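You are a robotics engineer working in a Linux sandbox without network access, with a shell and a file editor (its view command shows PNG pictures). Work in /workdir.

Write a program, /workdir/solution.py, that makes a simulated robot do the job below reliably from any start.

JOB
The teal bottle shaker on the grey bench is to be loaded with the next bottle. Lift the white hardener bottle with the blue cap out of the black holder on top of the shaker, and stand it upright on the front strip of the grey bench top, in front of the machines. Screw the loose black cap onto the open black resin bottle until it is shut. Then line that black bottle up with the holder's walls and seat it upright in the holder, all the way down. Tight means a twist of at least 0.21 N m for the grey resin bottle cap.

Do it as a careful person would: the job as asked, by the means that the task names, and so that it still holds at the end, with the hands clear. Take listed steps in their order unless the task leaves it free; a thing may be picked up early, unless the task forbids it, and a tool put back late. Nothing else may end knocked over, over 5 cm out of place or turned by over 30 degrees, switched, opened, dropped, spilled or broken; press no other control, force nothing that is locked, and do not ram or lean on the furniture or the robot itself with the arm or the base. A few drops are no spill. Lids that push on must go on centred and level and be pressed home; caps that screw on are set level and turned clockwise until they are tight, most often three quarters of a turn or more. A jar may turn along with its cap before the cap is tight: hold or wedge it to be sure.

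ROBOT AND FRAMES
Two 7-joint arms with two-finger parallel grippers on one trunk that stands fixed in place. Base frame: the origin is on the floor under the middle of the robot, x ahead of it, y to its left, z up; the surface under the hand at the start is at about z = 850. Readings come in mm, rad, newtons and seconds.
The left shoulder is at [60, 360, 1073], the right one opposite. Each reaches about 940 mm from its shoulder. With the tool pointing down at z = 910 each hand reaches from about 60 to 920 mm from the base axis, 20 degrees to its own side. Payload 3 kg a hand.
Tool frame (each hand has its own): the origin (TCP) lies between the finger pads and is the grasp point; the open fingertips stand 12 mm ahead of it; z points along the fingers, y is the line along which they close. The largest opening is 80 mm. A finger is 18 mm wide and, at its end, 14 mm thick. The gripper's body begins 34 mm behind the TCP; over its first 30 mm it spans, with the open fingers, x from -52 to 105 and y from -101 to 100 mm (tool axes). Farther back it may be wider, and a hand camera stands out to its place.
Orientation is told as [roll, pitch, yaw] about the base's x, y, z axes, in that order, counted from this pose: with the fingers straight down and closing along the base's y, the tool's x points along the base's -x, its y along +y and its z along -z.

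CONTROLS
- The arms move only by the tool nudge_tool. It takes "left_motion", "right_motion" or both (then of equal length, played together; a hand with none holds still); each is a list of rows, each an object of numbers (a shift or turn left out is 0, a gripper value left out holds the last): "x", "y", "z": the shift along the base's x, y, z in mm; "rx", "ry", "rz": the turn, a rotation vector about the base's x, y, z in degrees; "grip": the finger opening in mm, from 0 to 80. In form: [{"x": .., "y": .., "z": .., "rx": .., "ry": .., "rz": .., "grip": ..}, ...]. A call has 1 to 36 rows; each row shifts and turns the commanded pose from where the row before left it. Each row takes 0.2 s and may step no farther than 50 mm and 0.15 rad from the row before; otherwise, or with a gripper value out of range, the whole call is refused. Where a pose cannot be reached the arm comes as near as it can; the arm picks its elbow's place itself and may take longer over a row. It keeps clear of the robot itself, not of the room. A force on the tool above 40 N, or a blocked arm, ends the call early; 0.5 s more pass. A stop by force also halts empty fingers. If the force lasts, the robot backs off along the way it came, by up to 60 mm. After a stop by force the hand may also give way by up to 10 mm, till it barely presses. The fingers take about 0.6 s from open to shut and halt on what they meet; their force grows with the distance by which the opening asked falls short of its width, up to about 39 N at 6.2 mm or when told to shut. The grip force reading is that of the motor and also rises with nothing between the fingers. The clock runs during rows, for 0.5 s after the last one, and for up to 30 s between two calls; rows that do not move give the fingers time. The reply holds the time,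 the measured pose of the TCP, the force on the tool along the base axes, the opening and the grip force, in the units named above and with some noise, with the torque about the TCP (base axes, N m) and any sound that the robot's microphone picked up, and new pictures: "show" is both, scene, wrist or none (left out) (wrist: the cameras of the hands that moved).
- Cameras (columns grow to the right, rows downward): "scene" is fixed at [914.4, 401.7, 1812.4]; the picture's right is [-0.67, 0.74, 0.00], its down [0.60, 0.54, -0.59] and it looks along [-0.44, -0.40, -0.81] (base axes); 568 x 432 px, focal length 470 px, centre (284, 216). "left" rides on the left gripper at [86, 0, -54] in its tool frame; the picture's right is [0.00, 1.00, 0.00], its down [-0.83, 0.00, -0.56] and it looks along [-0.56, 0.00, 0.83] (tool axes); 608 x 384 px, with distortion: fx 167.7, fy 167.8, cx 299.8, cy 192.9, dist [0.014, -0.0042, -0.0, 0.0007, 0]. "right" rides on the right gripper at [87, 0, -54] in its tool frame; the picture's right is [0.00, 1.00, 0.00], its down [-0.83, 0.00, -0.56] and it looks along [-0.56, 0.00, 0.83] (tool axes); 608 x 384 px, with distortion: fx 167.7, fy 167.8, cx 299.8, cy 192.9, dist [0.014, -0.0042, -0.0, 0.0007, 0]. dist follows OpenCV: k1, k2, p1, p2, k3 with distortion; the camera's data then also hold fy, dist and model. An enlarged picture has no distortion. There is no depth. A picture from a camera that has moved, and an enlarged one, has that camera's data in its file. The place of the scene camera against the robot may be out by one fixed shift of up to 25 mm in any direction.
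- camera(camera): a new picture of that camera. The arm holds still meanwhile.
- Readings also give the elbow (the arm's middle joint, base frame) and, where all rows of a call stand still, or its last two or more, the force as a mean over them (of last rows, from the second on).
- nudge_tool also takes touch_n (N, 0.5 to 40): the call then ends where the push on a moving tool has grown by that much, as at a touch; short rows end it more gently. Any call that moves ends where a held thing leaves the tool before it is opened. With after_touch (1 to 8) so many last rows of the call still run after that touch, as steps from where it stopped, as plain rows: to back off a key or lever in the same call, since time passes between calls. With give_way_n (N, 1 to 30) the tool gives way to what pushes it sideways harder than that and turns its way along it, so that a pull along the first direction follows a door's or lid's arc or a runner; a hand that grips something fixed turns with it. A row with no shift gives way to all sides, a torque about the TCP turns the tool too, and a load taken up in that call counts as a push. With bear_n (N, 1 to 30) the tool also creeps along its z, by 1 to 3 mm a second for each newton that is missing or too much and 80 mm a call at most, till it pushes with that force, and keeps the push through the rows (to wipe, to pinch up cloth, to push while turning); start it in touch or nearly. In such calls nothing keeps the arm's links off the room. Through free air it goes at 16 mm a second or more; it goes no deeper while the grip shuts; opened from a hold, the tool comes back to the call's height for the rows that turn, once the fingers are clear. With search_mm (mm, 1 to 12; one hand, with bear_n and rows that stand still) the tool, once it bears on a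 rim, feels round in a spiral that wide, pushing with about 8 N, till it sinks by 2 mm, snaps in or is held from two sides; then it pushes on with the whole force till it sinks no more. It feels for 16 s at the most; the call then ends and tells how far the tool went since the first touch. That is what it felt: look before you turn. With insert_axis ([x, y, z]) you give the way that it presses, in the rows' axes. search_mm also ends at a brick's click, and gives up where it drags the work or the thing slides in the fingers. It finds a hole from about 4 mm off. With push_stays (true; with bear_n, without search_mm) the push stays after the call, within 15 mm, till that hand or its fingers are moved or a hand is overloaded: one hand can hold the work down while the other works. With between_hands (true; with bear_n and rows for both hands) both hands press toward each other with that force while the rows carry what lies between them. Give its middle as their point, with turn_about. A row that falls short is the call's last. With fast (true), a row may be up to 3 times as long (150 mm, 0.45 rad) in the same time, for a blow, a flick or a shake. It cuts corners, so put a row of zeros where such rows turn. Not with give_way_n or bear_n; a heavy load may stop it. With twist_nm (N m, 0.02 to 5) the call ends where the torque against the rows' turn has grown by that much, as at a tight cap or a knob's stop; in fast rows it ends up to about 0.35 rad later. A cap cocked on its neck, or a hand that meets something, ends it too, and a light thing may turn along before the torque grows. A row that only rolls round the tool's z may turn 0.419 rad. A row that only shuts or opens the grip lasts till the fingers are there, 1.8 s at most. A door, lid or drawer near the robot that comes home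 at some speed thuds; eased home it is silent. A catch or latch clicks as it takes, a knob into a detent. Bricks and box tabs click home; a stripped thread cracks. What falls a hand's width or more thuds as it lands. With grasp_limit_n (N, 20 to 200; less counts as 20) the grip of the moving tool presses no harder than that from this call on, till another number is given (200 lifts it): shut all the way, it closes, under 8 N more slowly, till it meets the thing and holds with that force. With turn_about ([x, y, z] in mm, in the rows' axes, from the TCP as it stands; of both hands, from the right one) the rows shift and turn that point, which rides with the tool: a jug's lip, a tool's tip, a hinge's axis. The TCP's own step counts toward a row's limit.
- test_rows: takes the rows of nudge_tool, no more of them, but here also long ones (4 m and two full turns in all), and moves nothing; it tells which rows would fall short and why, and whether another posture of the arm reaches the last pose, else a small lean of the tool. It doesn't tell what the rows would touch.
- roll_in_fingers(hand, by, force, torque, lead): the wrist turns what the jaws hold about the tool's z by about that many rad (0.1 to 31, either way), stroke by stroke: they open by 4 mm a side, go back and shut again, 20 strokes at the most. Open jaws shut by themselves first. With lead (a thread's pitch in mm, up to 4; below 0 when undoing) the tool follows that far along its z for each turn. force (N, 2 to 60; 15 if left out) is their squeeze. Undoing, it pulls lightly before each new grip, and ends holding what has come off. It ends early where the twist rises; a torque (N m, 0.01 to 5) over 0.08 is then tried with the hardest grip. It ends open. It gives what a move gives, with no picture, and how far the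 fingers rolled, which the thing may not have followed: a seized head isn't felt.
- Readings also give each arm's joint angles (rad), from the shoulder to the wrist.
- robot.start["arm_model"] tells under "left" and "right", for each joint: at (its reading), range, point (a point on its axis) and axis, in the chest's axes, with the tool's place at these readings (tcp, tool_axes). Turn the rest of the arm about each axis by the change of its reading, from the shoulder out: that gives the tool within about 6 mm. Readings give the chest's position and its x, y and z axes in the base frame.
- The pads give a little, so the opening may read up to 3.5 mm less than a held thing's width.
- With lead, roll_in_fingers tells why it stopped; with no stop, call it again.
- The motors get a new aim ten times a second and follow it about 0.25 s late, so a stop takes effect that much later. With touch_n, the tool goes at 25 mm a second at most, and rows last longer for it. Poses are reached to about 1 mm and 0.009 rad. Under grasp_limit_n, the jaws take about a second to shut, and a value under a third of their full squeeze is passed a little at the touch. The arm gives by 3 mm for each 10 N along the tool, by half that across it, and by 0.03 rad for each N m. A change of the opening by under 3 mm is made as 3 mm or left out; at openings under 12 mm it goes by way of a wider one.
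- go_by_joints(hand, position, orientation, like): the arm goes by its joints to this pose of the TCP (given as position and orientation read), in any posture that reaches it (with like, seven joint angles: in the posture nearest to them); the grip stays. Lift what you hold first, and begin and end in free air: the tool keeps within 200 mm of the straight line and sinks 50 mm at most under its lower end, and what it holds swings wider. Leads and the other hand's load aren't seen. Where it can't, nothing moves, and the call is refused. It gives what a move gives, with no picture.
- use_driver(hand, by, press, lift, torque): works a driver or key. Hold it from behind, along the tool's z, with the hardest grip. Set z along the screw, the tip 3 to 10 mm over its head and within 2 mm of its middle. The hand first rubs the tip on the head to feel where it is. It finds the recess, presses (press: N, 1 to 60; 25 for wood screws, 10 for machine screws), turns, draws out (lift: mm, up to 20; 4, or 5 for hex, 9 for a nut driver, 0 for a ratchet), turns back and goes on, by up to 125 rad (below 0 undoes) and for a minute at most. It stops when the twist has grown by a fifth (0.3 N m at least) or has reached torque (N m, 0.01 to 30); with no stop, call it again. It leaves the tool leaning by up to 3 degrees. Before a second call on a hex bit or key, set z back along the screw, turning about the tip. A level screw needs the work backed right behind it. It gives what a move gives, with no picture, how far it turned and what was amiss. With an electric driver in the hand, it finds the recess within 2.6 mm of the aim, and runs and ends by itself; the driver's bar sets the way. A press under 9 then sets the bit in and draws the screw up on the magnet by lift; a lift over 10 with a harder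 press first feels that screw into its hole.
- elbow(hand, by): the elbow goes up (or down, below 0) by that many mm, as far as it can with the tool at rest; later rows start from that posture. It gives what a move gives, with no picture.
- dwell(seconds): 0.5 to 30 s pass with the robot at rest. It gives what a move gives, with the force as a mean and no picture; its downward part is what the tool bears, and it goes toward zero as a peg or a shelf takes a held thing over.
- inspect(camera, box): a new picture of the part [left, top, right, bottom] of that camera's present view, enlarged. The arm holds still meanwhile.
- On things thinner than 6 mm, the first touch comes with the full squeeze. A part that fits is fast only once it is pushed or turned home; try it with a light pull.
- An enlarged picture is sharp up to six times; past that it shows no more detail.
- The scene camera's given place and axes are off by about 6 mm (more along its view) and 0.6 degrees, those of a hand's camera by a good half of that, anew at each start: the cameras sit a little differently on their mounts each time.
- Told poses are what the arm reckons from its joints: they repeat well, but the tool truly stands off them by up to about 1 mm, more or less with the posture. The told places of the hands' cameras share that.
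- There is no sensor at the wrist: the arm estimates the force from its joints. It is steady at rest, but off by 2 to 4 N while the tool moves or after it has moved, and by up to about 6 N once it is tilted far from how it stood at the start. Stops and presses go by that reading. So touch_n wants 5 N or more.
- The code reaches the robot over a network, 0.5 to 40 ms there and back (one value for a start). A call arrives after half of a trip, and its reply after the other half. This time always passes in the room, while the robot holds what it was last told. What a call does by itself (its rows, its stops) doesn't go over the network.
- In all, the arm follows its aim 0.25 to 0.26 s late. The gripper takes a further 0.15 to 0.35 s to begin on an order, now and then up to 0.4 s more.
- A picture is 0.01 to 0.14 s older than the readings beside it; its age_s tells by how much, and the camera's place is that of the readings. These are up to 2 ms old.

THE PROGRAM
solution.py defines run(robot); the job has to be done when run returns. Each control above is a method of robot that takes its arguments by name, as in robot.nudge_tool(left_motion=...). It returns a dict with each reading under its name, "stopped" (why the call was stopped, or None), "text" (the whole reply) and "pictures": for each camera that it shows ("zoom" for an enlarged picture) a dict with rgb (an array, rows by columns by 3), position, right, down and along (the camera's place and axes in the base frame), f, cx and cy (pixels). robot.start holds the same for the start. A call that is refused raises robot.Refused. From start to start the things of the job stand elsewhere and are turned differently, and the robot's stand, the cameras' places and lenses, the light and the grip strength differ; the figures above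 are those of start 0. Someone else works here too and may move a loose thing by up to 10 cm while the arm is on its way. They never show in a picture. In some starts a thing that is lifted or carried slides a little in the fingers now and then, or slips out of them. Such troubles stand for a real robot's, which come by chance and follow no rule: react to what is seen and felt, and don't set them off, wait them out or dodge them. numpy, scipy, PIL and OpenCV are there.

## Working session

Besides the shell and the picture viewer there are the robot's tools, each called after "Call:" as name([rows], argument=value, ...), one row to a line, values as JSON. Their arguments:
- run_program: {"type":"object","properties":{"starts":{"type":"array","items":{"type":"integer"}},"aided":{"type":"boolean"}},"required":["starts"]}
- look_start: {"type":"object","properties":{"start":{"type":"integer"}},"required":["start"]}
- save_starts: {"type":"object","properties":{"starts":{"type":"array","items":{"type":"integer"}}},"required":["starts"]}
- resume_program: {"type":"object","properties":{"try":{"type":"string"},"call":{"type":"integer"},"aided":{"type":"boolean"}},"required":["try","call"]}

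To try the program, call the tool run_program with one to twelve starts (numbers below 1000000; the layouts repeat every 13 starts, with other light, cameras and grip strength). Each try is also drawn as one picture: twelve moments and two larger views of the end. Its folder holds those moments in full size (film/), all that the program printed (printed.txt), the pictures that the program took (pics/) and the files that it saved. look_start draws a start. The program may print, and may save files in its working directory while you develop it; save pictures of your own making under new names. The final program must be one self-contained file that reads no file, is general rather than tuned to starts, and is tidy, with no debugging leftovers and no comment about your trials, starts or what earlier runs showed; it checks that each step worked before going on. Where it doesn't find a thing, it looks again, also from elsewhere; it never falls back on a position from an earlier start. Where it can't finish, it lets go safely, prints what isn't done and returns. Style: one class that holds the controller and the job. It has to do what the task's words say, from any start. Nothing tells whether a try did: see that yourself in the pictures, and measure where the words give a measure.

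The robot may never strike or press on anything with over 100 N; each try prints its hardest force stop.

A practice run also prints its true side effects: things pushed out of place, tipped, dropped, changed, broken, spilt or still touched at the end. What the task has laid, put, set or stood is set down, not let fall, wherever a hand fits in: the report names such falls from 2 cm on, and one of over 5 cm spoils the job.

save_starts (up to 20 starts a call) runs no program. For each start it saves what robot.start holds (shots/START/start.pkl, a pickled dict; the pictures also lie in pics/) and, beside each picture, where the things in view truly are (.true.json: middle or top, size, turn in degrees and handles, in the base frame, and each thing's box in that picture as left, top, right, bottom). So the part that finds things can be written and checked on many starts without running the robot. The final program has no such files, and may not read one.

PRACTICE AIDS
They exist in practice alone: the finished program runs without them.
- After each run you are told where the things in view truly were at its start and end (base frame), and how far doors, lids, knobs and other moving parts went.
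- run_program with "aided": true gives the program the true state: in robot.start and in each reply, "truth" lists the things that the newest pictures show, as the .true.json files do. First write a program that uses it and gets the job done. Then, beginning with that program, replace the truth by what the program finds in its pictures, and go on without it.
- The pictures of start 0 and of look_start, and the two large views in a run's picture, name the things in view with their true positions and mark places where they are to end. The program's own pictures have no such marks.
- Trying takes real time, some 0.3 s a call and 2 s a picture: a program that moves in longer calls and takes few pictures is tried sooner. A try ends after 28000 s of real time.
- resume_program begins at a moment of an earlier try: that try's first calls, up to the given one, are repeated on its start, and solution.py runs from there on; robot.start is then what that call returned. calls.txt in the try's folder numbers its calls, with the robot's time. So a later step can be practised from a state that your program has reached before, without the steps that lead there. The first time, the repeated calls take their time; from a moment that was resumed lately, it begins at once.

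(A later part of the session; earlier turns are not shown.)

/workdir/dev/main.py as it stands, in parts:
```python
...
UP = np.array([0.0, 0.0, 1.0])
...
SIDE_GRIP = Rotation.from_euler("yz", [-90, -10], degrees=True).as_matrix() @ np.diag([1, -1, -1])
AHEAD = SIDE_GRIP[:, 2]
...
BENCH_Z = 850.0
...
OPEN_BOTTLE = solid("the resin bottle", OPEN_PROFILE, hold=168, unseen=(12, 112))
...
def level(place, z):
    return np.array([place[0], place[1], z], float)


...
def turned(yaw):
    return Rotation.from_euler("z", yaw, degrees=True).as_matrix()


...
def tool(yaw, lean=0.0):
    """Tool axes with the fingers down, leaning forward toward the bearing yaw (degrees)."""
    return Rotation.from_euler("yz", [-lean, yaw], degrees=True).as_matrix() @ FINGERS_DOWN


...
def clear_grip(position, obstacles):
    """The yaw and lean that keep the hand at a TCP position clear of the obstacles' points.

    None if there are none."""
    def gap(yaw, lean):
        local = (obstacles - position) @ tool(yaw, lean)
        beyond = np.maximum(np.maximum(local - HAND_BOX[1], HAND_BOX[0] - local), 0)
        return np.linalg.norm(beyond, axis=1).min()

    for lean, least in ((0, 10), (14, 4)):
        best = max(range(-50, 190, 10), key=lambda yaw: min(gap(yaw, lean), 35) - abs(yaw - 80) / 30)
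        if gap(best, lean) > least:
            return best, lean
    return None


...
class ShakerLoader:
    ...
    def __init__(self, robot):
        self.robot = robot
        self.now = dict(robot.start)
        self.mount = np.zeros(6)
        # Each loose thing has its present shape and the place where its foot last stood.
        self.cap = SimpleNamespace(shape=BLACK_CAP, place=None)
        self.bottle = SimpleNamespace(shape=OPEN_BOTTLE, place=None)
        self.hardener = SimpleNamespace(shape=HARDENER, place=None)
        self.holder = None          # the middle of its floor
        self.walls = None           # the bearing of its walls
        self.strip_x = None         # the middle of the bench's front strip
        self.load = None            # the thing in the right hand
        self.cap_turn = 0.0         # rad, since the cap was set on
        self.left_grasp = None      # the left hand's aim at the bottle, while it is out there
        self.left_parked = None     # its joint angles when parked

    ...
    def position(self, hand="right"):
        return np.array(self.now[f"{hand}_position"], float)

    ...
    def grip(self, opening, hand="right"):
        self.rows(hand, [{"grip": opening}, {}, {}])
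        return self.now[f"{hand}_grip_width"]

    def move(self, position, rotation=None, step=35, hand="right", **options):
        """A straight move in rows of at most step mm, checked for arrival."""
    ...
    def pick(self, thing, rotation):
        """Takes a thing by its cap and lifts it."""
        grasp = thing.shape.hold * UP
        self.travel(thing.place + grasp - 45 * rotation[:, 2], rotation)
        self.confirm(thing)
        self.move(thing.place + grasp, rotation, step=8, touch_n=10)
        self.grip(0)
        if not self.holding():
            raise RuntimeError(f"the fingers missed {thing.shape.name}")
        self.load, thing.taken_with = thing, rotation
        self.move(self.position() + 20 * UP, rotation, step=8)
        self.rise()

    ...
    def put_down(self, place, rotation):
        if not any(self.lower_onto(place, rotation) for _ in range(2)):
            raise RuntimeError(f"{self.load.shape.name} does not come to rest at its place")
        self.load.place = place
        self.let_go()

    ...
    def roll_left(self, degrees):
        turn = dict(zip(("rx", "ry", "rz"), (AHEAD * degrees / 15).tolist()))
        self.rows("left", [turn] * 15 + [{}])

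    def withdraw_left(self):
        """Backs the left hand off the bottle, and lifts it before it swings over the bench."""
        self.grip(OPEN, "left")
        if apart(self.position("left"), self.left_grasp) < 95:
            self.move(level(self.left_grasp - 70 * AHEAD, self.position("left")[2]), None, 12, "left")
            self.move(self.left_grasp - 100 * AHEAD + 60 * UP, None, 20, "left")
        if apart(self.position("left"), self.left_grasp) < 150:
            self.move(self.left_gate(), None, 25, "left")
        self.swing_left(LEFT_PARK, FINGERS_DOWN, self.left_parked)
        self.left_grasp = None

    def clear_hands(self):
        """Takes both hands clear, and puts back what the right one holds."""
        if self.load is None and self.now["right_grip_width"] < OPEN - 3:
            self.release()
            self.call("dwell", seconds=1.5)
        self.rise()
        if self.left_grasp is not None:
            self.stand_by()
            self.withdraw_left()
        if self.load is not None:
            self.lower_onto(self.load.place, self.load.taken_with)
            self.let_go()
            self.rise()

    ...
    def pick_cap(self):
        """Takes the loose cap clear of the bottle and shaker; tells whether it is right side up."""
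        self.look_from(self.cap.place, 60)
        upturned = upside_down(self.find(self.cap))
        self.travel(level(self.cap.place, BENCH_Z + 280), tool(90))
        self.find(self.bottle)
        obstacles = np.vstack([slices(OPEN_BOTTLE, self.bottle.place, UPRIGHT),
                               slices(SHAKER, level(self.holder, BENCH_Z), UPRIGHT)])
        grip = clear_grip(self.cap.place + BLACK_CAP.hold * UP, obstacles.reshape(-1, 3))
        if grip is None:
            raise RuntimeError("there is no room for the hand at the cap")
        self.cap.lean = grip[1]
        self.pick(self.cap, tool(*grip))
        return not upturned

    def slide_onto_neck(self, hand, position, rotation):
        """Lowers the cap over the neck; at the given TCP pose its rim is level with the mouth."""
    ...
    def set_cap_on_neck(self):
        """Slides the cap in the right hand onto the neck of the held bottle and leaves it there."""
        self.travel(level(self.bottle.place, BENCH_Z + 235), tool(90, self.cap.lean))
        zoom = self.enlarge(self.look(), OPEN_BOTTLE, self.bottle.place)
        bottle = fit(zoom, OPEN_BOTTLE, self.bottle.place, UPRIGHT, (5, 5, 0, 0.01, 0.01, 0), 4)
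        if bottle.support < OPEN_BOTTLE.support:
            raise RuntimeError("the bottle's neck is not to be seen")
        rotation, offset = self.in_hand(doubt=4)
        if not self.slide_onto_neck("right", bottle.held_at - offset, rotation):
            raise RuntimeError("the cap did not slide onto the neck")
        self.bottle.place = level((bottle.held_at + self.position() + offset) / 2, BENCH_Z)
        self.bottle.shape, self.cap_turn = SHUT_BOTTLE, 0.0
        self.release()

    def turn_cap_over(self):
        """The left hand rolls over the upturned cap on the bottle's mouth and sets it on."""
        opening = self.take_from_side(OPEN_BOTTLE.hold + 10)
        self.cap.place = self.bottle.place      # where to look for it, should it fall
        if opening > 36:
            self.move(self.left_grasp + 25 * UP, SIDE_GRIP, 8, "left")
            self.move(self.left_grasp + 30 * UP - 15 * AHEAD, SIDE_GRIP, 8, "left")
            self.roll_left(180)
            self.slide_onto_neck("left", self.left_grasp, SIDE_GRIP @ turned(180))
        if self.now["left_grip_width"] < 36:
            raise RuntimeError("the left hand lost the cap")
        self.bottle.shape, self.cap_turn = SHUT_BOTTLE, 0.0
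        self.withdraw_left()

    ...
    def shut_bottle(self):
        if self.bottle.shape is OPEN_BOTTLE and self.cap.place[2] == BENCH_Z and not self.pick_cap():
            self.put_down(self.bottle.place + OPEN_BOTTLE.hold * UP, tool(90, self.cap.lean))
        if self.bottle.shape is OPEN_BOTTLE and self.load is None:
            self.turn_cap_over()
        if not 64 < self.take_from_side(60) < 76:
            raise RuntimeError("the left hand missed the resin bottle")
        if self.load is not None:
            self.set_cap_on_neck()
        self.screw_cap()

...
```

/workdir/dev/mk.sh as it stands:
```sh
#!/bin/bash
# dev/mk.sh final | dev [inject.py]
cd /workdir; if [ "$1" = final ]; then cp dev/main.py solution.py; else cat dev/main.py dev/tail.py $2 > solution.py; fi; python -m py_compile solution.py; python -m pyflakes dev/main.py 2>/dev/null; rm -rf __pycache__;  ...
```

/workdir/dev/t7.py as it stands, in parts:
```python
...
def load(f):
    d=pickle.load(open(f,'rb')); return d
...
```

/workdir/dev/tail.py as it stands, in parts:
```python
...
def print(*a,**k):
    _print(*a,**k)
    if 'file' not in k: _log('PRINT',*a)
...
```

```bash
cd /workdir; ls dev; ls runs | tr '\n' ' '; ls shots | tr '\n' ' '
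```

```text
base.py
e1.py
e2.py
e3.py
e4.py
e5.py
e6.py
e7.py
e8.py
e9.py
fv.py
inj_flip.py
kin.py
main.py
main_v1.py
meas.py
mk.sh
out.sh
prof.pkl
prof.py
sheet.py
sum.py
t1.py
t2.py
t3.py
t4.py
t5.py
t6.py
t7.py
t8.py
tail.py
vis.py
002_start4 003_start1 004_start0 005_start8 006_start8 007_start8 008_start1 008_start11 008_start12 008_start2 008_start3 008_start5 009_start104 009_start108 009_start110 009_start111 009_start112 009_start113 009_start114 010_start114 010_start12 010_start5 010_start7 011_start7 012_start7 013_start114 013_start7 014_start110 014_start200 014_start201 014_start202 014_start203 014_start204 014_start205 014_start206 015_start207 015_start208 015_start209 015_start210 015_start211 015_start212 015_start213 015_start214 015_start215 015_start216 016_start214 0 1 10 11 12 2 3 4 5 6 7 8 9 
```

```bash
cd /workdir && python - <<'E'
import json,glob
for s in range(13):
    fs=glob.glob(f'shots/{s}/**/*scene*.true.json',recursive=True)
    if not fs: print(s,'none'); continue
    t=json.load(open(fs[0]))
    t=t if isinstance(t,list) else t.get('things',t)
    d={x['name']:x for x in t}
    print(s,{k:[round(v) for v in (d[k].get('centre') or d[k].get('top'))[:2]] for k in d if k in('grey resin bottle','grey resin bottle cap','hardener bottle','resin bench front edge')}, d.get('grey resin bottle',{}).get('yaw'))
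E
cat runs/016_start214/log.txt | grep ' L ' | cut -c1-200 | head -40
```

```text
0 {'hardener bottle': [789, -198], 'resin bench front edge': [560, 360], 'grey resin bottle': [589, -120], 'grey resin bottle cap': [550, -250]} 54.0
1 {'hardener bottle': [840, -190], 'resin bench front edge': [610, 360], 'grey resin bottle': [631, -104], 'grey resin bottle cap': [600, -250]} 169.0
2 {'hardener bottle': [790, -190], 'resin bench front edge': [560, 360], 'grey resin bottle': [565, -104], 'grey resin bottle cap': [550, -250]} -26.0
3 {'hardener bottle': [740, -190], 'resin bench front edge': [510, 360], 'grey resin bottle': [517, -115], 'grey resin bottle cap': [500, -250]} 100.0
4 {'hardener bottle': [790, -190], 'resin bench front edge': [560, 360], 'grey resin bottle': [564, -86], 'grey resin bottle cap': [550, -250]} -156.0
5 {'hardener bottle': [792, -234], 'resin bench front edge': [560, 310], 'grey resin bottle': [554, -168], 'grey resin bottle cap': [550, -300]} 165.0
6 {'hardener bottle': [840, -190], 'resin bench front edge': [610, 360], 'grey resin bottle': [640, -98], 'grey resin bottle cap': [600, -250]} 62.0
7 {'hardener bottle': [740, -190], 'resin bench front edge': [510, 360], 'grey resin bottle': [533, -105], 'grey resin bottle cap': [500, -250]} -131.0
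8 {'hardener bottle': [740, -190], 'resin bench front edge': [510, 360], 'grey resin bottle': [532, -93], 'grey resin bottle cap': [500, -250]} 99.0
9 {'hardener bottle': [740, -190], 'resin bench front edge': [510, 360], 'grey resin bottle': [514, -119], 'grey resin bottle cap': [500, -250]} 30.0
10 {'hardener bottle': [840, -190], 'resin bench front edge': [610, 360], 'grey resin bottle': [616, -84], 'grey resin bottle cap': [600, -250]} 171.0
11 {'hardener bottle': [835, -236], 'resin bench front edge': [610, 310], 'grey resin bottle': [608, -156], 'grey resin bottle cap': [600, -300]} -88.0
12 {'hardener bottle': [790, -140], 'resin bench front edge': [560, 410], 'grey resin bottle': [562, -35], 'grey resin bottle cap': [550, -200]} 48.0
[45 158s] L rise [ 299.5  560.4 1230. ] [-0.01, -0.88, -0.42, 2.33, -0.32, 1.64, -0.31] 79.9
[46 160s] L travel [ 299.4  560.5 1230. ] [-0.01, -0.88, -0.42, 2.33, -0.32, 1.64, -0.31] 79.9
[47 161s] L travel [ 299.6  560.  1230. ] [-0.01, -0.88, -0.42, 2.33, -0.32, 1.64, -0.31] 79.9
[51 162s] L travel [ 299.4  560.4 1230. ] [-0.01, -0.88, -0.42, 2.33, -0.32, 1.64, -0.31] 79.9
[52 163s] L swing_left [ 299.5  560.3 1229.9] [-0.01, -0.88, -0.42, 2.33, -0.32, 1.64, -0.31] 79.9
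[53 167s] L take_from_side [ 532.9  -37.7 1109.3] [1.36, 0.0, -0.51, 2.33, -2.29, 0.96, -0.58] 79.9
[54 168s] L take_from_side [ 534.9  -80.  1088.5] [1.49, 0.16, -0.6, 2.22, -2.21, 0.96, -0.54] 79.9
[57 170s] L take_from_side [ 569.7  -85.8 1028.3] [1.42, 0.37, -0.58, 2.12, -2.24, 0.93, -0.38] 79.9
[58 173s] L grip [ 633.7  -96.8 1028.3] [1.3, 0.52, -0.57, 1.91, -2.27, 0.81, -0.36] 79.9
[59 175s] L turn_cap_over [ 633.7  -96.8 1028.2] [1.3, 0.52, -0.57, 1.91, -2.27, 0.81, -0.36] 38.4
[60 176s] L turn_cap_over [ 633.3  -97.8 1052.7] [1.3, 0.47, -0.58, 1.9, -2.26, 0.78, -0.41] 38.4
[61 178s] L roll_left [ 618.8  -94.7 1058.4] [1.32, 0.42, -0.58, 1.96, -2.27, 0.81, -0.42] 38.4
[62 181s] L slide_onto_neck [ 618.4  -94.8 1058.3] [1.75, 0.69, -1.11, 1.91, -2.14, 0.57, -3.37] 38.4
[63 182s] L slide_onto_neck [ 633.9  -97.5 1047.9] [1.68, 0.73, -1.07, 1.86, -2.17, 0.55, -3.33] 38.4
[64 183s] L lower_to_touch [ 633.6  -97.4 1036.2] [1.68, 0.75, -1.06, 1.86, -2.17, 0.56, -3.31] 38.4
[65 186s] L grip [ 633.6  -96.5 1013.9] [1.66, 0.79, -1.03, 1.86, -2.17, 0.59, -3.27] 38.4
[66 188s] L withdraw_left [ 633.5  -96.9 1013.9] [1.66, 0.79, -1.03, 1.86, -2.17, 0.59, -3.27] 79.9
[67 190s] L withdraw_left [ 564.9  -84.9 1013. ] [1.88, 0.67, -1.1, 2.09, -2.14, 0.69, -3.3] 79.9
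[68 192s] L withdraw_left [ 534.2  -79.6 1089. ] [2.12, 0.45, -1.31, 2.18, -2.12, 0.71, -3.5] 79.9
[69 193s] L swing_left [ 533.6  -38.2 1109.4] [2.32, 0.49, -1.58, 2.26, -2.2, 0.62, -3.42] 79.9
```

```bash
cd /workdir && for r in 014_start110 014_start206 015_start214 016_start214; do echo == $r; grep -n -i -E 'left the tool|slipped|SLID|NOW' runs/$r/log.txt | cut -c1-230 | head -12; done; cat dev/sum.py
```

```text
== 014_start110
16:[57 65s] nudge_tool unload_hardener>put_down>lower_to_touch [610.7 240.8 990.2] w 38.9 ['stopped in row 34 (right hand): the force on the tool changed by as much as was asked; the commanded pose now ']
17:[58 67s] NOW hardener bottle [612. 240. 924.] was [ 840. -190. 1020.] tilt 0
27:[99 116s] nudge_tool shut_bottle>set_cap_on_neck>lower_to_touch [ 639.8  -96.8 1019.2] w 38.5 ['stopped in row 11 (right hand): the force on the tool changed by as much as was asked; the commanded pose now ']
28:[100 118s] NOW grey resin bottle cap [ 639.  -97. 1015.] was [ 600. -250.  860.] tilt 0
30:[104 152s] nudge_tool shut_bottle>screw_cap [ 639.8  -96.6 1016.2] w 38.5 ['stopped in row 7 (right hand): the torque grew by the amount asked; the commanded pose is now the measured one']
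40:[147 218s] nudge_tool seat_bottle>put_down>lower_to_touch [ 840.9 -189.8 1107.7] w 39.2 ['stopped in row 33 (right hand): the force on the tool changed by as much as was asked; the commanded pose now ']
41:[148 219s] NOW grey resin bottle [ 840. -191. 1030.] was [640. -97. 934.] tilt 0
42:[148 219s] NOW grey resin bottle cap [ 840. -191. 1107.] was [ 640.  -97. 1012.] tilt 0
== 014_start206
16:[53 51s] nudge_tool unload_hardener>pick>rise [ 834.3 -235.2 1183. ] w 0.0 ['stopped in row 4 (right hand): the held thing left the tool; the commanded pose is now the measured one']
17:[53 51s] PRINT Could not stand the hardener on the front strip: the load slipped out of the fingers
21:[74 87s] nudge_tool unload_hardener>put_down>lower_to_touch [608.1 187.7 991.3] w 39.4 ['stopped in row 33 (right hand): the force on the tool changed by as much as was asked; the commanded pose now ']
22:[75 89s] NOW hardener bottle [608. 186. 924.] was [ 836. -236. 1020.] tilt 0
32:[116 136s] nudge_tool shut_bottle>set_cap_on_neck>lower_to_touch [ 607.4 -156.9 1019.7] w 38.2 ['stopped in row 12 (right hand): the force on the tool changed by as much as was asked; the commanded pose now ']
33:[117 138s] NOW grey resin bottle cap [ 608. -157. 1015.] was [ 600. -300.  860.] tilt 0
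35:[121 172s] nudge_tool shut_bottle>screw_cap [ 607.6 -156.  1015.1] w 39.4 ['stopped in row 3 (right hand): the torque grew by the amount asked; the commanded pose is now the measured one']
45:[164 235s] nudge_tool seat_bottle>put_down>lower_to_touch [ 839.9 -238.8 1108.6] w 39.4 ['stopped in row 33 (right hand): the force on the tool changed by as much as was asked; the commanded pose now ']
46:[165 237s] NOW grey resin bottle [ 839. -239. 1030.] was [ 608. -157.  934.] tilt 0
47:[165 237s] NOW grey resin bottle cap [ 839. -239. 1107.] was [ 608. -157. 1012.] tilt 0
== 015_start214
17:[58 64s] nudge_tool unload_hardener>put_down>lower_onto>lower_to_touch [612.1 239.  990.8] w 38.8 ['stopped in row 33 (right hand): the force on the tool changed by as much as was asked; the commanded pose now ']
22:[78 89s] SLID grey resin bottle cap [   8.3   -2.  -303.1    8. ] was [ 0.2  0.7 -4.   0. ] tcp [ 599.7 -251.  1185.1]
23:[78 89s] nudge_tool shut_bottle>pick_cap>pick>rise [ 599.7 -251.  1185.1] w 0.0 ['heard: thud', 'stopped in row 14 (right hand): the held thing left the tool; the commanded pose is now the measured one']
24:[78 89s] PRINT Could not screw the cap onto the resin bottle: the black cap slipped out of the fingers
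28:[97 115s] SLID grey resin bottle cap [  17.7   14.7 -319.3  164. ] was [  0.5  -0.7  -5.1 179. ] tcp [ 672.3 -270.7 1184.3]
29:[97 115s] nudge_tool shut_bottle>pick_cap>pick>rise [ 672.3 -270.7 1184.3] w 0.0 ['heard: thud', 'stopped in row 13 (right hand): the held thing left the tool; the commanded pose is now the measured one']
30:[97 115s] PRINT Could not screw the cap onto the resin bottle: the black cap slipped out of the fingers
== 016_start214
4:[17 115s] SLID grey resin bottle cap [ -27.2   -1.7 -323.     0. ] was [ 0.7  0.  -5.9  0. ] tcp [ 673.2 -270.3 1185. ]
5:[17 115s] nudge_tool shut_bottle>pick_cap>pick>rise [ 673.2 -270.3 1185. ] w 26.9 ['heard: thud', 'stopped in row 13 (right hand): the held thing left the tool; the commanded pose is now the measured one']
6:[17 115s] PRINT Could not screw the cap onto the resin bottle: the black cap slipped out of the fingers
11:[42 155s] nudge_tool shut_bottle>put_down>lower_onto>lower_to_touch [ 640.8  -96.5 1034.4] w 38.4 ['stopped in row 33 (right hand): the force on the tool changed by as much as was asked; the commanded pose now ']
25:[59 176s] NOW grey resin bottle cap [ 640.  -98. 1052.] was [ 641.  -97. 1028.] tilt 180
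27:[60 178s] NOW grey resin bottle cap [ 626.  -95. 1058.] was [ 640.  -98. 1052.] tilt 180
29:[62 181s] L slide_onto_neck [ 618.4  -94.8 1058.3] [1.75, 0.69, -1.11, 1.91, -2.14, 0.57, -3.37] 38.4
30:[62 182s] NOW grey resin bottle cap [ 641.  -98. 1048.] was [ 625.  -95. 1059.] tilt 0
31:[63 182s] L slide_onto_neck [ 633.9  -97.5 1047.9] [1.68, 0.73, -1.07, 1.86, -2.17, 0.55, -3.33] 38.4
32:[63 183s] NOW grey resin bottle cap [ 640.  -98. 1037.] was [ 641.  -98. 1048.] tilt 0
34:[64 186s] NOW grey resin bottle cap [ 640.  -97. 1015.] was [ 640.  -98. 1037.] tilt 0
35:[64 186s] nudge_tool shut_bottle>turn_cap_over>slide_onto_neck>lower_to_touch [ 640.4 -219.  1184.6] w 79.9 ['stopped in row 12 (left hand): the force on the tool changed by as much as was asked; the commanded pose now l']
import sys,glob,re,numpy as np
runs=sys.argv[1:] or [sorted(glob.glob('/workdir/runs/*'))[-1].split('/')[-1][:3]]
for pat in runs:
  for run in sorted(glob.glob(f'/workdir/runs/{pat}*')):
    out=[]; low={}
    for l in open(run+'/log.txt'):
        l=l.rstrip(); m=re.match(r'\[(\d+) \S+\] fit(\d+) (\S+) (.*?) \[.*tilt (\S+) sup (\S+)\s*(?:err \[(.*?)\])?',l)
        if m:
            w=[a for a in m[3].split('>') if a not in('find','locate','confirm')][-1]
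            err=max(map(abs,map(float,m[7].split()))) if m[7] else 0
            if float(m[6])<0.62 or (err>3 and w!='survey') or err>12 or float(m[5])>3:
                out.append(f"({w[:9]} #{m[2]} {m[4].split()[-1]} s{m[6]} e{err:.0f} t{m[5]})")
        elif 'the force on the tool changed' in l:
            m=re.search(r'(\w+)>lower_to_touch \[(.*?)\]',l)
            out.append(f'<{m[2].split()[2]}>' if m else '<<'+l[:100]+'>>')
        elif 'went since the first' in l: out.append('<search '+re.search(r'touch: (\[.*?\])',l)[1]+'>')
        elif 'torque grew' in l: out.append('<twist '+re.search(r'row \d+',l)[0]+'>')
        elif 'fingers rolled' in l: out.append('<'+re.search(r'rolled: \S+',l)[0][:-2]+(' tight>' if 'rose to the torque' in l else l[-150:]+'>'))
        elif 'mount' in l and 'worst' in l: out.append('{'+l[l.index('worst'):]+'}')
        elif '] label ' in l: out.append('{'+' '.join(a[:6] for a in l.split()[3:])+'}')
        elif '] spot ' in l: out.append('{'+l[l.index('spot'):].replace('850. ','').replace(', 850.0','')+'}')
        elif 'The shaker is loaded' in l: out.append('LOADED')
        else: out.append('\n   '+l[:200]+'\n  ')
    print(run.split('/')[-1],' '.join(out))
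```

```bash
cd /workdir && python - <<'E'
import re
p='dev/main.py'; s=open(p).read()
def rep(a,b):
    global s
    assert s.count(a)==1,(a,s.count(a)); s=s.replace(a,b)
rep('''        best = max(range(-50, 190, 10), key=lambda yaw: min(gap(yaw, lean), 35) - abs(yaw - 80) / 30)
''','''        best = max(range(-50, 190, 10),
                   key=lambda yaw: min(gap(yaw, lean), 35) - abs(yaw - 80) / 30)
''')
rep('''            self.move(level(self.left_grasp - 70 * AHEAD, self.position("left")[2]), None, 12, "left")
''','''            behind = level(self.left_grasp - 70 * AHEAD, self.position("left")[2])
            self.move(behind, None, 12, "left")
''')
rep('''        if self.bottle.shape is OPEN_BOTTLE and self.cap.place[2] == BENCH_Z and not self.pick_cap():
            self.put_down(self.bottle.place + OPEN_BOTTLE.hold * UP, tool(90, self.cap.lean))
''','''        cap_on_bench = self.bottle.shape is OPEN_BOTTLE and self.cap.place[2] == BENCH_Z
        if cap_on_bench and not self.pick_cap():
            self.put_down(self.bottle.place + OPEN_BOTTLE.hold * UP, tool(90, self.cap_lean))
''')
rep('self.cap.lean = grip[1]','self.cap_lean = grip[1]')
rep('tool(90, self.cap.lean))\n        zoom','tool(90, self.cap_lean))\n        zoom')
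rep('self.load, thing.taken_with = thing, rotation','self.load, self.taken_with = thing, rotation')
rep('self.load.taken_with','self.taken_with')
rep('''        self.cap_turn = 0.0         # rad, since the cap was set on
''','''        self.taken_with = None      # the tool axes with which it was picked up
        self.cap_lean = 0           # degrees; how the hand leans with the cap level in it
        self.cap_turn = 0.0         # rad, since the cap was set on
''')
rep('''        if opening > 36:
            self.move(self.left_grasp + 25 * UP, SIDE_GRIP, 8, "left")
            self.move(self.left_grasp + 30 * UP - 15 * AHEAD, SIDE_GRIP, 8, "left")
            self.roll_left(180)
            self.slide_onto_neck("left", self.left_grasp, SIDE_GRIP @ turned(180))
        if self.now["left_grip_width"] < 36:
            raise RuntimeError("the left hand lost the cap")
''','''        if opening < 36:
            raise RuntimeError("the left hand missed the cap")
        self.move(self.left_grasp + 25 * UP, SIDE_GRIP, 8, "left")
        self.move(self.left_grasp + 30 * UP - 15 * AHEAD, SIDE_GRIP, 8, "left")
        self.roll_left(180)
        rolled = SIDE_GRIP @ turned(180)
        slid_on = any(self.slide_onto_neck("left", self.left_grasp, rolled) for _ in range(2))
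        if not slid_on or self.now["left_grip_width"] < 36:
            raise RuntimeError("the left hand did not get the cap onto the neck")
''')
open(p,'w').write(s)
E
dev/mk.sh dev
```

```text
923 solution.py
```

Call:
run_program(starts=[300,301,302,303,304,305,306,307,308,309,310,311], aided=true)

```text
start 300: the program ran to its end; ended at 213 s after 150 calls; force stops 0; side effects: none; picture: runs/017_start300/film.png
truly, at the start (base frame, mm): hardener bottle middle [840.0, -190.0, 1020.0], turned 90.0 degrees; resin bench front edge top [610.0, 360.0, 850.0], turned -90.0 degrees; grey resin bottle middle [631.0, -104.0, 934.0], turned 169.0 degrees; bottle shaker holder well top [840.0, -190.0, 946.0], turned -90.0 degrees; ultrasonic cleaner lid middle [854.0, 130.0, 1005.0], turned to -0.0 degrees (shut 0.0, open 95.0); hardener bottle cap middle [840.0, -190.0, 1087.0], turned 90.0 degrees; ultrasonic cleaner power switch middle [774.0, 200.0, 902.0], turned to -7.0 degrees (shut -7.0, open 7.0); ultrasonic cleaner clean button middle [774.0, 155.0, 898.0], slid to -0.0 (shut 0.0, open 3.0); curing chamber door middle [762.0, 466.0, 1044.0], turned to 0.0 degrees (shut 0.0, open 110.0); sooty hot end middle [620.0, 150.0, 873.0], turned -90.0 degrees; grey resin bottle cap middle [600.0, -250.0, 860.0], turned 90.0 degrees; sooty hot end middle [620.0, 80.0, 873.0], turned -90.0 degrees; bottle shaker holder middle [840.0, -190.0, 960.0], slid to -0.0 (shut -8.0, open 8.0); bottle shaker mix button middle [745.0, -175.0, 898.0], slid to -0.0 (shut 0.0, open 3.0); bottle shaker power switch middle [745.0, -135.0, 902.0], turned to -7.0 degrees (shut -7.0, open 7.0); stirring stick middle [746.0, -460.0, 920.0], turned 90.0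 degrees
truly, at the end (base frame, mm): hardener bottle middle [616.0, 240.0, 924.0], turned 125.0 degrees; resin bench front edge top [610.0, 360.0, 850.0], turned -90.0 degrees; grey resin bottle middle [839.0, -190.0, 1030.0], turned -179.0 degrees; bottle shaker holder well top [840.0, -190.0, 946.0], turned -90.0 degrees; hardener bottle cap middle [616.0, 240.0, 991.0], turned 125.0 degrees; sooty hot end middle [620.0, 150.0, 873.0], turned -90.0 degrees; sooty hot end middle [620.0, 80.0, 873.0], turned -90.0 degrees; ultrasonic cleaner lid middle [854.0, 130.0, 1005.0], turned to -0.0 degrees (shut 0.0, open 95.0); ultrasonic cleaner clean button middle [774.0, 155.0, 898.0], slid to -0.0 (shut 0.0, open 3.0); ultrasonic cleaner power switch middle [774.0, 200.0, 902.0], turned to -7.0 degrees (shut -7.0, open 7.0)
truly, parts that move: ultrasonic cleaner lid turns from 0 (shut) to 95 (open) degrees: -0 at the start, -0 to -0 on the way, -0 at the end; ultrasonic cleaner power switch turns from -7 (shut) to 7 (open) degrees: -7 at the start, -7 to -7 on the way, -7 at the end; ultrasonic cleaner clean button slides from 0 (shut) to 3 (open) mm: -0 at the start, -0 to -0 on the way, -0 at the end; curing chamber door turns from 0 (shut) to 110 (open) degrees: 0 at the start, 0 to 0 on the way, 0 at the end; bottle shaker holder slides from -8 (shut) to 8 (open) mm: -0 at the start, -0 to -0 on the way, 0 at the end; bottle shaker mix button slides from 0 (shut) to 3 (open) mm: -0 at the start, -0 to -0 on the way, -0 at the end; bottle shaker power switch turns from -7 (shut) to 7 (open) degrees: -7 at the start, -7 to -7 on the way, -7 at the end; vacuum pot power switch turns from -7 (shut) to 7 (open) degrees: -7 at the start, -7 to -7 on the way, -7 at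 the end
The shaker is loaded.

start 301: the program ran to its end; ended at 219 s after 152 calls; force stops 0; side effects: none; picture: runs/017_start301/film.png
truly, at the start (base frame, mm): hardener bottle middle [790.0, -190.0, 1020.0], turned 90.0 degrees; resin bench front edge top [560.0, 360.0, 850.0], turned -90.0 degrees; grey resin bottle middle [565.0, -104.0, 934.0], turned -26.0 degrees; hardener bottle cap middle [790.0, -190.0, 1087.0], turned 90.0 degrees; sooty hot end middle [570.0, 80.0, 873.0], turned -90.0 degrees; sooty hot end middle [570.0, 150.0, 873.0], turned -90.0 degrees; bottle shaker holder middle [790.0, -190.0, 960.0], slid to -0.0 (shut -8.0, open 8.0); bottle shaker mix button middle [695.0, -175.0, 898.0], slid to -0.0 (shut 0.0, open 3.0); stirring stick middle [696.0, -460.0, 920.0], turned 90.0 degrees; grey resin bottle cap middle [550.0, -250.0, 860.0], turned 90.0 degrees; bottle shaker plug middle [740.0, -345.0, 882.0], turned 90.0 degrees; ultrasonic cleaner lid middle [804.0, 130.0, 1005.0], turned to -0.0 degrees (shut 0.0, open 95.0); bottle shaker power switch middle [695.0, -135.0, 902.0], turned to -7.0 degrees (shut -7.0, open 7.0); ultrasonic cleaner clean button middle [724.0, 155.0, 898.0], slid to -0.0 (shut 0.0, open 3.0); ultrasonic cleaner power switch middle [723.0, 200.0, 902.0], turned to -7.0 degrees (shut -7.0, open 7.0); stirrer pot middle [680.0, -460.0, 890.0], turned 90.0 degrees
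truly, at the end (base frame, mm): hardener bottle middle [560.0, 239.0, 924.0], turned 127.0 degrees; resin bench front edge top [560.0, 360.0, 850.0], turned -90.0 degrees; grey resin bottle middle [790.0, -190.0, 1030.0], turned 3.0 degrees; hardener bottle cap middle [560.0, 239.0, 991.0], turned 127.0 degrees; sooty hot end middle [570.0, 150.0, 873.0], turned -90.0 degrees; sooty hot end middle [570.0, 80.0, 873.0], turned -90.0 degrees; ultrasonic cleaner lid middle [804.0, 130.0, 1005.0], turned to -0.0 degrees (shut 0.0, open 95.0); ultrasonic cleaner clean button middle [724.0, 155.0, 898.0], slid to -0.0 (shut 0.0, open 3.0); ultrasonic cleaner power switch middle [723.0, 200.0, 902.0], turned to -7.0 degrees (shut -7.0, open 7.0); curing chamber door middle [712.0, 466.0, 1044.0], turned to 0.0 degrees (shut 0.0, open 110.0); washed resin rabbit middle [564.0, 510.0, 882.0], turned -90.0 degrees
truly, parts that move: bottle shaker holder slides from -8 (shut) to 8 (open) mm: -0 at the start, -0 to -0 on the way, -0 at the end; bottle shaker mix button slides from 0 (shut) to 3 (open) mm: -0 at the start, -0 to -0 on the way, -0 at the end; ultrasonic cleaner lid turns from 0 (shut) to 95 (open) degrees: -0 at the start, -0 to -0 on the way, -0 at the end; bottle shaker power switch turns from -7 (shut) to 7 (open) degrees: -7 at the start, -7 to -7 on the way, -7 at the end; ultrasonic cleaner clean button slides from 0 (shut) to 3 (open) mm: -0 at the start, -0 to -0 on the way, -0 at the end; ultrasonic cleaner power switch turns from -7 (shut) to 7 (open) degrees: -7 at the start, -7 to -7 on the way, -7 at the end; vacuum pot power switch turns from -7 (shut) to 7 (open) degrees: -7 at the start, -7 to -7 on the way, -7 at the end; curing chamber door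 turns from 0 (shut) to 110 (open) degrees: 0 at the start, 0 to 0 on the way, 0 at the end
The shaker is loaded.

start 302: the program ran to its end; ended at 223 s after 157 calls; force stops 0; side effects: none; picture: runs/017_start302/film.png
truly, at the start (base frame, mm): hardener bottle middle [740.0, -190.0, 1020.0], turned 90.0 degrees; resin bench front edge top [510.0, 360.0, 850.0], turned -90.0 degrees; grey resin bottle middle [517.0, -115.0, 934.0], turned 100.0 degrees; hardener bottle cap middle [740.0, -190.0, 1087.0], turned 90.0 degrees; ultrasonic cleaner lid middle [754.0, 130.0, 1005.0], turned to -0.0 degrees (shut 0.0, open 95.0); grey resin bottle cap middle [500.0, -250.0, 860.0], turned 90.0 degrees; bottle shaker mix button middle [645.0, -175.0, 898.0], slid to -0.0 (shut 0.0, open 3.0); bottle shaker holder middle [740.0, -190.0, 960.0], slid to -0.0 (shut -8.0, open 8.0); stirring stick middle [646.0, -460.0, 920.0], turned 90.0 degrees; bottle shaker power switch middle [645.0, -135.0, 902.0], turned to -7.0 degrees (shut -7.0, open 7.0); bottle shaker plug middle [690.0, -345.0, 882.0], turned 90.0 degrees; curing chamber door middle [662.0, 466.0, 1044.0], turned to 0.0 degrees (shut 0.0, open 110.0); stirrer pot middle [630.0, -460.0, 890.0], turned 90.0 degrees; ultrasonic cleaner power switch middle [673.0, 200.0, 902.0], turned to -7.0 degrees (shut -7.0, open 7.0); mixing cup middle [520.0, -530.0, 893.0], turned -110.0 degrees; ultrasonic cleaner clean button middle [674.0, 155.0, 898.0], slid to -0.0 (shut 0.0, open 3.0)
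truly, at the end (base frame, mm): hardener bottle middle [509.0, 238.0, 924.0], turned 129.0 degrees; resin bench front edge top [510.0, 360.0, 850.0], turned -90.0 degrees; grey resin bottle middle [740.0, -190.0, 1030.0], turned 90.0 degrees; hardener bottle cap middle [509.0, 238.0, 991.0], turned 129.0 degrees; sooty hot end middle [520.0, 150.0, 873.0], turned -90.0 degrees; ultrasonic cleaner lid middle [754.0, 130.0, 1005.0], turned to -0.0 degrees (shut 0.0, open 95.0); sooty hot end middle [520.0, 80.0, 873.0], turned -90.0 degrees; ultrasonic cleaner power switch middle [673.0, 200.0, 902.0], turned to -7.0 degrees (shut -7.0, open 7.0); ultrasonic cleaner clean button middle [674.0, 155.0, 898.0], slid to -0.0 (shut 0.0, open 3.0); curing chamber door middle [662.0, 466.0, 1044.0], turned to 0.0 degrees (shut 0.0, open 110.0); washed resin rabbit middle [514.0, 510.0, 882.0], turned -90.0 degrees; washed resin castle middle [510.0, 410.0, 882.0], turned -90.0 degrees
truly, parts that move: ultrasonic cleaner lid turns from 0 (shut) to 95 (open) degrees: -0 at the start, -0 to -0 on the way, -0 at the end; bottle shaker mix button slides from 0 (shut) to 3 (open) mm: -0 at the start, -0 to -0 on the way, -0 at the end; bottle shaker holder slides from -8 (shut) to 8 (open) mm: -0 at the start, -0 to -0 on the way, -0 at the end; bottle shaker power switch turns from -7 (shut) to 7 (open) degrees: -7 at the start, -7 to -7 on the way, -7 at the end; curing chamber door turns from 0 (shut) to 110 (open) degrees: 0 at the start, 0 to 0 on the way, 0 at the end; ultrasonic cleaner power switch turns from -7 (shut) to 7 (open) degrees: -7 at the start, -7 to -7 on the way, -7 at the end; ultrasonic cleaner clean button slides from 0 (shut) to 3 (open) mm: -0 at the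 start, -0 to -0 on the way, -0 at the end; vacuum pot power switch turns from -7 (shut) to 7 (open) degrees: -7 at the start, -7 to -7 on the way, -7 at the end
The shaker is loaded.

start 303: the program ran to its end; ended at 216 s after 151 calls; force stops 0; side effects: none; picture: runs/017_start303/film.png
truly, at the start (base frame, mm): hardener bottle middle [790.0, -190.0, 1020.0], turned 90.0 degrees; resin bench front edge top [560.0, 360.0, 850.0], turned -90.0 degrees; grey resin bottle middle [564.0, -86.0, 934.0], turned -156.0 degrees; ultrasonic cleaner lid middle [804.0, 130.0, 1005.0], turned to -0.0 degrees (shut 0.0, open 95.0); ultrasonic cleaner power switch middle [724.0, 200.0, 902.0], turned to -7.0 degrees (shut -7.0, open 7.0); curing chamber door middle [712.0, 466.0, 1044.0], turned to 0.0 degrees (shut 0.0, open 110.0); sooty hot end middle [570.0, 150.0, 873.0], turned -90.0 degrees; ultrasonic cleaner clean button middle [724.0, 155.0, 898.0], slid to -0.0 (shut 0.0, open 3.0); hardener bottle cap middle [790.0, -190.0, 1087.0], turned 90.0 degrees; sooty hot end middle [570.0, 80.0, 873.0], turned -90.0 degrees; grey resin bottle cap middle [550.0, -250.0, 860.0], turned 90.0 degrees; stirring stick middle [696.0, -460.0, 920.0], turned 90.0 degrees; washed resin castle middle [560.0, 410.0, 882.0], turned -90.0 degrees; mixing cup middle [570.0, -530.0, 893.0], turned -110.0 degrees; stirrer pot middle [680.0, -460.0, 890.0], turned 90.0 degrees; bottle shaker mix button middle [695.0, -175.0, 898.0], slid to -0.0 (shut 0.0, open 3.0)
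truly, at the end (base frame, mm): hardener bottle middle [560.0, 236.0, 924.0], turned 127.0 degrees; resin bench front edge top [560.0, 360.0, 850.0], turned -90.0 degrees; grey resin bottle middle [790.0, -191.0, 1030.0], turned -180.0 degrees; hardener bottle cap middle [560.0, 236.0, 991.0], turned 127.0 degrees; sooty hot end middle [570.0, 150.0, 873.0], turned -90.0 degrees; sooty hot end middle [570.0, 80.0, 873.0], turned -90.0 degrees; ultrasonic cleaner lid middle [804.0, 130.0, 1005.0], turned to -0.0 degrees (shut 0.0, open 95.0); ultrasonic cleaner clean button middle [724.0, 155.0, 898.0], slid to -0.0 (shut 0.0, open 3.0); ultrasonic cleaner power switch middle [724.0, 200.0, 902.0], turned to -7.0 degrees (shut -7.0, open 7.0); curing chamber door middle [712.0, 466.0, 1044.0], turned to 0.0 degrees (shut 0.0, open 110.0); washed resin rabbit middle [564.0, 510.0, 882.0], turned -90.0 degrees
truly, parts that move: ultrasonic cleaner lid turns from 0 (shut) to 95 (open) degrees: -0 at the start, -0 to -0 on the way, -0 at the end; ultrasonic cleaner power switch turns from -7 (shut) to 7 (open) degrees: -7 at the start, -7 to -7 on the way, -7 at the end; curing chamber door turns from 0 (shut) to 110 (open) degrees: 0 at the start, 0 to 0 on the way, 0 at the end; ultrasonic cleaner clean button slides from 0 (shut) to 3 (open) mm: -0 at the start, -0 to -0 on the way, -0 at the end; bottle shaker mix button slides from 0 (shut) to 3 (open) mm: -0 at the start, -0 to -0 on the way, -0 at the end; bottle shaker holder slides from -8 (shut) to 8 (open) mm: -0 at the start, -0 to -0 on the way, 0 at the end; bottle shaker power switch turns from -7 (shut) to 7 (open) degrees: -7 at the start, -7 to -7 on the way, -7 at the end; vacuum pot power switch turns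 from -7 (shut) to 7 (open) degrees: -7 at the start, -7 to -7 on the way, -7 at the end
The shaker is loaded.

start 304: the program ran to its end; ended at 261 s after 185 calls; force stops 0; side effects: none; picture: runs/017_start304/film.png
truly, at the start (base frame, mm): hardener bottle middle [792.0, -234.0, 1020.0], turned -165.0 degrees; resin bench front edge top [560.0, 310.0, 850.0], turned -90.0 degrees; grey resin bottle middle [554.0, -168.0, 934.0], turned 165.0 degrees; bottle shaker holder well top [790.0, -240.0, 946.0], turned -90.0 degrees; grey resin bottle cap middle [550.0, -300.0, 860.0], turned 90.0 degrees; ultrasonic cleaner lid middle [804.0, 80.0, 1005.0], turned to -0.0 degrees (shut 0.0, open 95.0); curing chamber door middle [712.0, 416.0, 1044.0], turned to 0.0 degrees (shut 0.0, open 110.0); sooty hot end middle [570.0, 100.0, 873.0], turned -90.0 degrees; mixing cup middle [570.0, -580.0, 893.0], turned -110.0 degrees; hardener bottle cap middle [792.0, -234.0, 1087.0], turned -165.0 degrees; ultrasonic cleaner power switch middle [723.0, 150.0, 902.0], turned to -7.0 degrees (shut -7.0, open 7.0); ultrasonic cleaner clean button middle [724.0, 105.0, 898.0], slid to -0.0 (shut 0.0, open 3.0); stirring stick middle [697.0, -510.0, 920.0], turned 90.0 degrees; sooty hot end middle [570.0, 30.0, 873.0], turned -90.0 degrees; bottle shaker mix button middle [695.0, -225.0, 898.0], slid to -0.0 (shut 0.0, open 3.0); stirrer pot middle [680.0, -510.0, 890.0], turned 90.0 degrees
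truly, at the end (base frame, mm): hardener bottle middle [562.0, 189.0, 924.0], turned -127.0 degrees; resin bench front edge top [560.0, 310.0, 850.0], turned -90.0 degrees; grey resin bottle middle [789.0, -238.0, 1030.0], turned -178.0 degrees; hardener bottle cap middle [562.0, 189.0, 991.0], turned -127.0 degrees; sooty hot end middle [570.0, 100.0, 873.0], turned -90.0 degrees; ultrasonic cleaner lid middle [804.0, 80.0, 1005.0], turned to -0.0 degrees (shut 0.0, open 95.0); sooty hot end middle [570.0, 30.0, 873.0], turned -90.0 degrees; ultrasonic cleaner power switch middle [723.0, 150.0, 902.0], turned to -7.0 degrees (shut -7.0, open 7.0); ultrasonic cleaner clean button middle [724.0, 105.0, 898.0], slid to -0.0 (shut 0.0, open 3.0); curing chamber door middle [712.0, 416.0, 1044.0], turned to 0.0 degrees (shut 0.0, open 110.0); washed resin castle middle [560.0, 360.0, 882.0], turned -90.0 degrees
truly, parts that move: ultrasonic cleaner lid turns from 0 (shut) to 95 (open) degrees: -0 at the start, -0 to -0 on the way, -0 at the end; curing chamber door turns from 0 (shut) to 110 (open) degrees: 0 at the start, 0 to 0 on the way, 0 at the end; ultrasonic cleaner power switch turns from -7 (shut) to 7 (open) degrees: -7 at the start, -7 to -7 on the way, -7 at the end; ultrasonic cleaner clean button slides from 0 (shut) to 3 (open) mm: -0 at the start, -0 to -0 on the way, -0 at the end; bottle shaker mix button slides from 0 (shut) to 3 (open) mm: -0 at the start, -0 to -0 on the way, -0 at the end; bottle shaker power switch turns from -7 (shut) to 7 (open) degrees: -7 at the start, -7 to -7 on the way, -7 at the end; bottle shaker holder slides from -8 (shut) to 8 (open) mm: -0 at the start, -0 to -0 on the way, -0 at the end; curing chamber cure button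 slides from 0 (shut) to 3 (open) mm: -0 at the start, -0 to -0 on the way, -0 at the end
Could not screw the cap onto the resin bottle: it found no way there; nothing moved
The shaker is loaded.

start 305: the program ran to its end; ended at 231 s after 156 calls; force stops 0; side effects: none; picture: runs/017_start305/film.png
truly, at the start (base frame, mm): hardener bottle middle [840.0, -190.0, 1020.0], turned 90.0 degrees; resin bench front edge top [610.0, 360.0, 850.0], turned -90.0 degrees; grey resin bottle middle [640.0, -98.0, 934.0], turned 62.0 degrees; bottle shaker holder well top [840.0, -190.0, 946.0], turned -90.0 degrees; curing chamber door middle [762.0, 466.0, 1044.0], turned to 0.0 degrees (shut 0.0, open 110.0); ultrasonic cleaner lid middle [854.0, 130.0, 1005.0], turned to -0.0 degrees (shut 0.0, open 95.0); ultrasonic cleaner power switch middle [774.0, 200.0, 902.0], turned to -7.0 degrees (shut -7.0, open 7.0); ultrasonic cleaner clean button middle [774.0, 155.0, 898.0], slid to -0.0 (shut 0.0, open 3.0); grey resin bottle cap middle [600.0, -250.0, 860.0], turned 90.0 degrees; sooty hot end middle [620.0, 150.0, 873.0], turned -90.0 degrees; sooty hot end middle [620.0, 80.0, 873.0], turned -90.0 degrees; washed resin castle middle [610.0, 410.0, 882.0], turned -90.0 degrees; hardener bottle cap middle [840.0, -190.0, 1087.0], turned 90.0 degrees; curing chamber cure button middle [755.0, 462.0, 896.0], slid to -0.0 (shut 0.0, open 3.0); bottle shaker mix button middle [745.0, -175.0, 898.0], slid to -0.0 (shut 0.0, open 3.0); bottle shaker power switch middle [745.0, -135.0, 902.0], turned to -7.0 degrees (shut -7.0, open 7.0)
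truly, at the end (base frame, mm): hardener bottle middle [610.0, 238.0, 924.0], turned 126.0 degrees; resin bench front edge top [610.0, 360.0, 850.0], turned -90.0 degrees; grey resin bottle middle [839.0, -188.0, 1030.0], turned 91.0 degrees; bottle shaker holder well top [840.0, -190.0, 946.0], turned -90.0 degrees; hardener bottle cap middle [610.0, 238.0, 991.0], turned 126.0 degrees; sooty hot end middle [620.0, 150.0, 873.0], turned -90.0 degrees; sooty hot end middle [620.0, 80.0, 873.0], turned -90.0 degrees; ultrasonic cleaner lid middle [854.0, 130.0, 1005.0], turned to -0.0 degrees (shut 0.0, open 95.0); ultrasonic cleaner clean button middle [774.0, 155.0, 898.0], slid to -0.0 (shut 0.0, open 3.0); ultrasonic cleaner power switch middle [774.0, 200.0, 902.0], turned to -7.0 degrees (shut -7.0, open 7.0)
truly, parts that move: curing chamber door turns from 0 (shut) to 110 (open) degrees: 0 at the start, 0 to 0 on the way, 0 at the end; ultrasonic cleaner lid turns from 0 (shut) to 95 (open) degrees: -0 at the start, -0 to -0 on the way, -0 at the end; ultrasonic cleaner power switch turns from -7 (shut) to 7 (open) degrees: -7 at the start, -7 to -7 on the way, -7 at the end; ultrasonic cleaner clean button slides from 0 (shut) to 3 (open) mm: -0 at the start, -0 to -0 on the way, -0 at the end; curing chamber cure button slides from 0 (shut) to 3 (open) mm: -0 at the start, -0 to -0 on the way, -0 at the end; bottle shaker mix button slides from 0 (shut) to 3 (open) mm: -0 at the start, -0 to -0 on the way, -0 at the end; bottle shaker power switch turns from -7 (shut) to 7 (open) degrees: -7 at the start, -7 to -7 on the way, -7 at the end; bottle shaker holder slides from -8 (shut) to 8 (open) mm: -0 at the start, -0 to -0 on the way, -0 at the end
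The shaker is loaded.

start 306: the program ran to its end; ended at 216 s after 152 calls; force stops 0; side effects: none; picture: runs/017_start306/film.png
truly, at the start (base frame, mm): hardener bottle middle [740.0, -190.0, 1020.0], turned 90.0 degrees; resin bench front edge top [510.0, 360.0, 850.0], turned -90.0 degrees; grey resin bottle middle [533.0, -105.0, 934.0], turned -131.0 degrees; hardener bottle cap middle [740.0, -190.0, 1087.0], turned 90.0 degrees; ultrasonic cleaner lid middle [754.0, 130.0, 1005.0], turned to -0.0 degrees (shut 0.0, open 95.0); stirring stick middle [646.0, -460.0, 920.0], turned 90.0 degrees; grey resin bottle cap middle [500.0, -250.0, 860.0], turned 90.0 degrees; stirrer pot middle [630.0, -460.0, 890.0], turned 90.0 degrees; bottle shaker plug middle [690.0, -345.0, 882.0], turned 90.0 degrees; mixing cup middle [520.0, -530.0, 893.0], turned -110.0 degrees; bottle shaker holder middle [740.0, -190.0, 960.0], slid to -0.0 (shut -8.0, open 8.0); ultrasonic cleaner power switch middle [674.0, 200.0, 902.0], turned to -7.0 degrees (shut -7.0, open 7.0); ultrasonic cleaner clean button middle [674.0, 155.0, 898.0], slid to -0.0 (shut 0.0, open 3.0); bottle shaker mix button middle [645.0, -175.0, 898.0], slid to -0.0 (shut 0.0, open 3.0); curing chamber door middle [662.0, 466.0, 1044.0], turned to 0.0 degrees (shut 0.0, open 110.0); sooty hot end middle [520.0, 150.0, 873.0], turned -90.0 degrees
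truly, at the end (base frame, mm): hardener bottle middle [512.0, 236.0, 924.0], turned 130.0 degrees; resin bench front edge top [510.0, 360.0, 850.0], turned -90.0 degrees; grey resin bottle middle [739.0, -190.0, 1030.0], turned -89.0 degrees; hardener bottle cap middle [512.0, 236.0, 991.0], turned 130.0 degrees; sooty hot end middle [520.0, 150.0, 873.0], turned -90.0 degrees; ultrasonic cleaner lid middle [754.0, 130.0, 1005.0], turned to -0.0 degrees (shut 0.0, open 95.0); sooty hot end middle [520.0, 80.0, 873.0], turned -90.0 degrees; ultrasonic cleaner power switch middle [674.0, 200.0, 902.0], turned to -7.0 degrees (shut -7.0, open 7.0); ultrasonic cleaner clean button middle [674.0, 155.0, 898.0], slid to -0.0 (shut 0.0, open 3.0); curing chamber door middle [662.0, 466.0, 1044.0], turned to 0.0 degrees (shut 0.0, open 110.0); washed resin rabbit middle [514.0, 510.0, 882.0], turned -90.0 degrees; washed resin castle middle [510.0, 410.0, 882.0], turned -90.0 degrees
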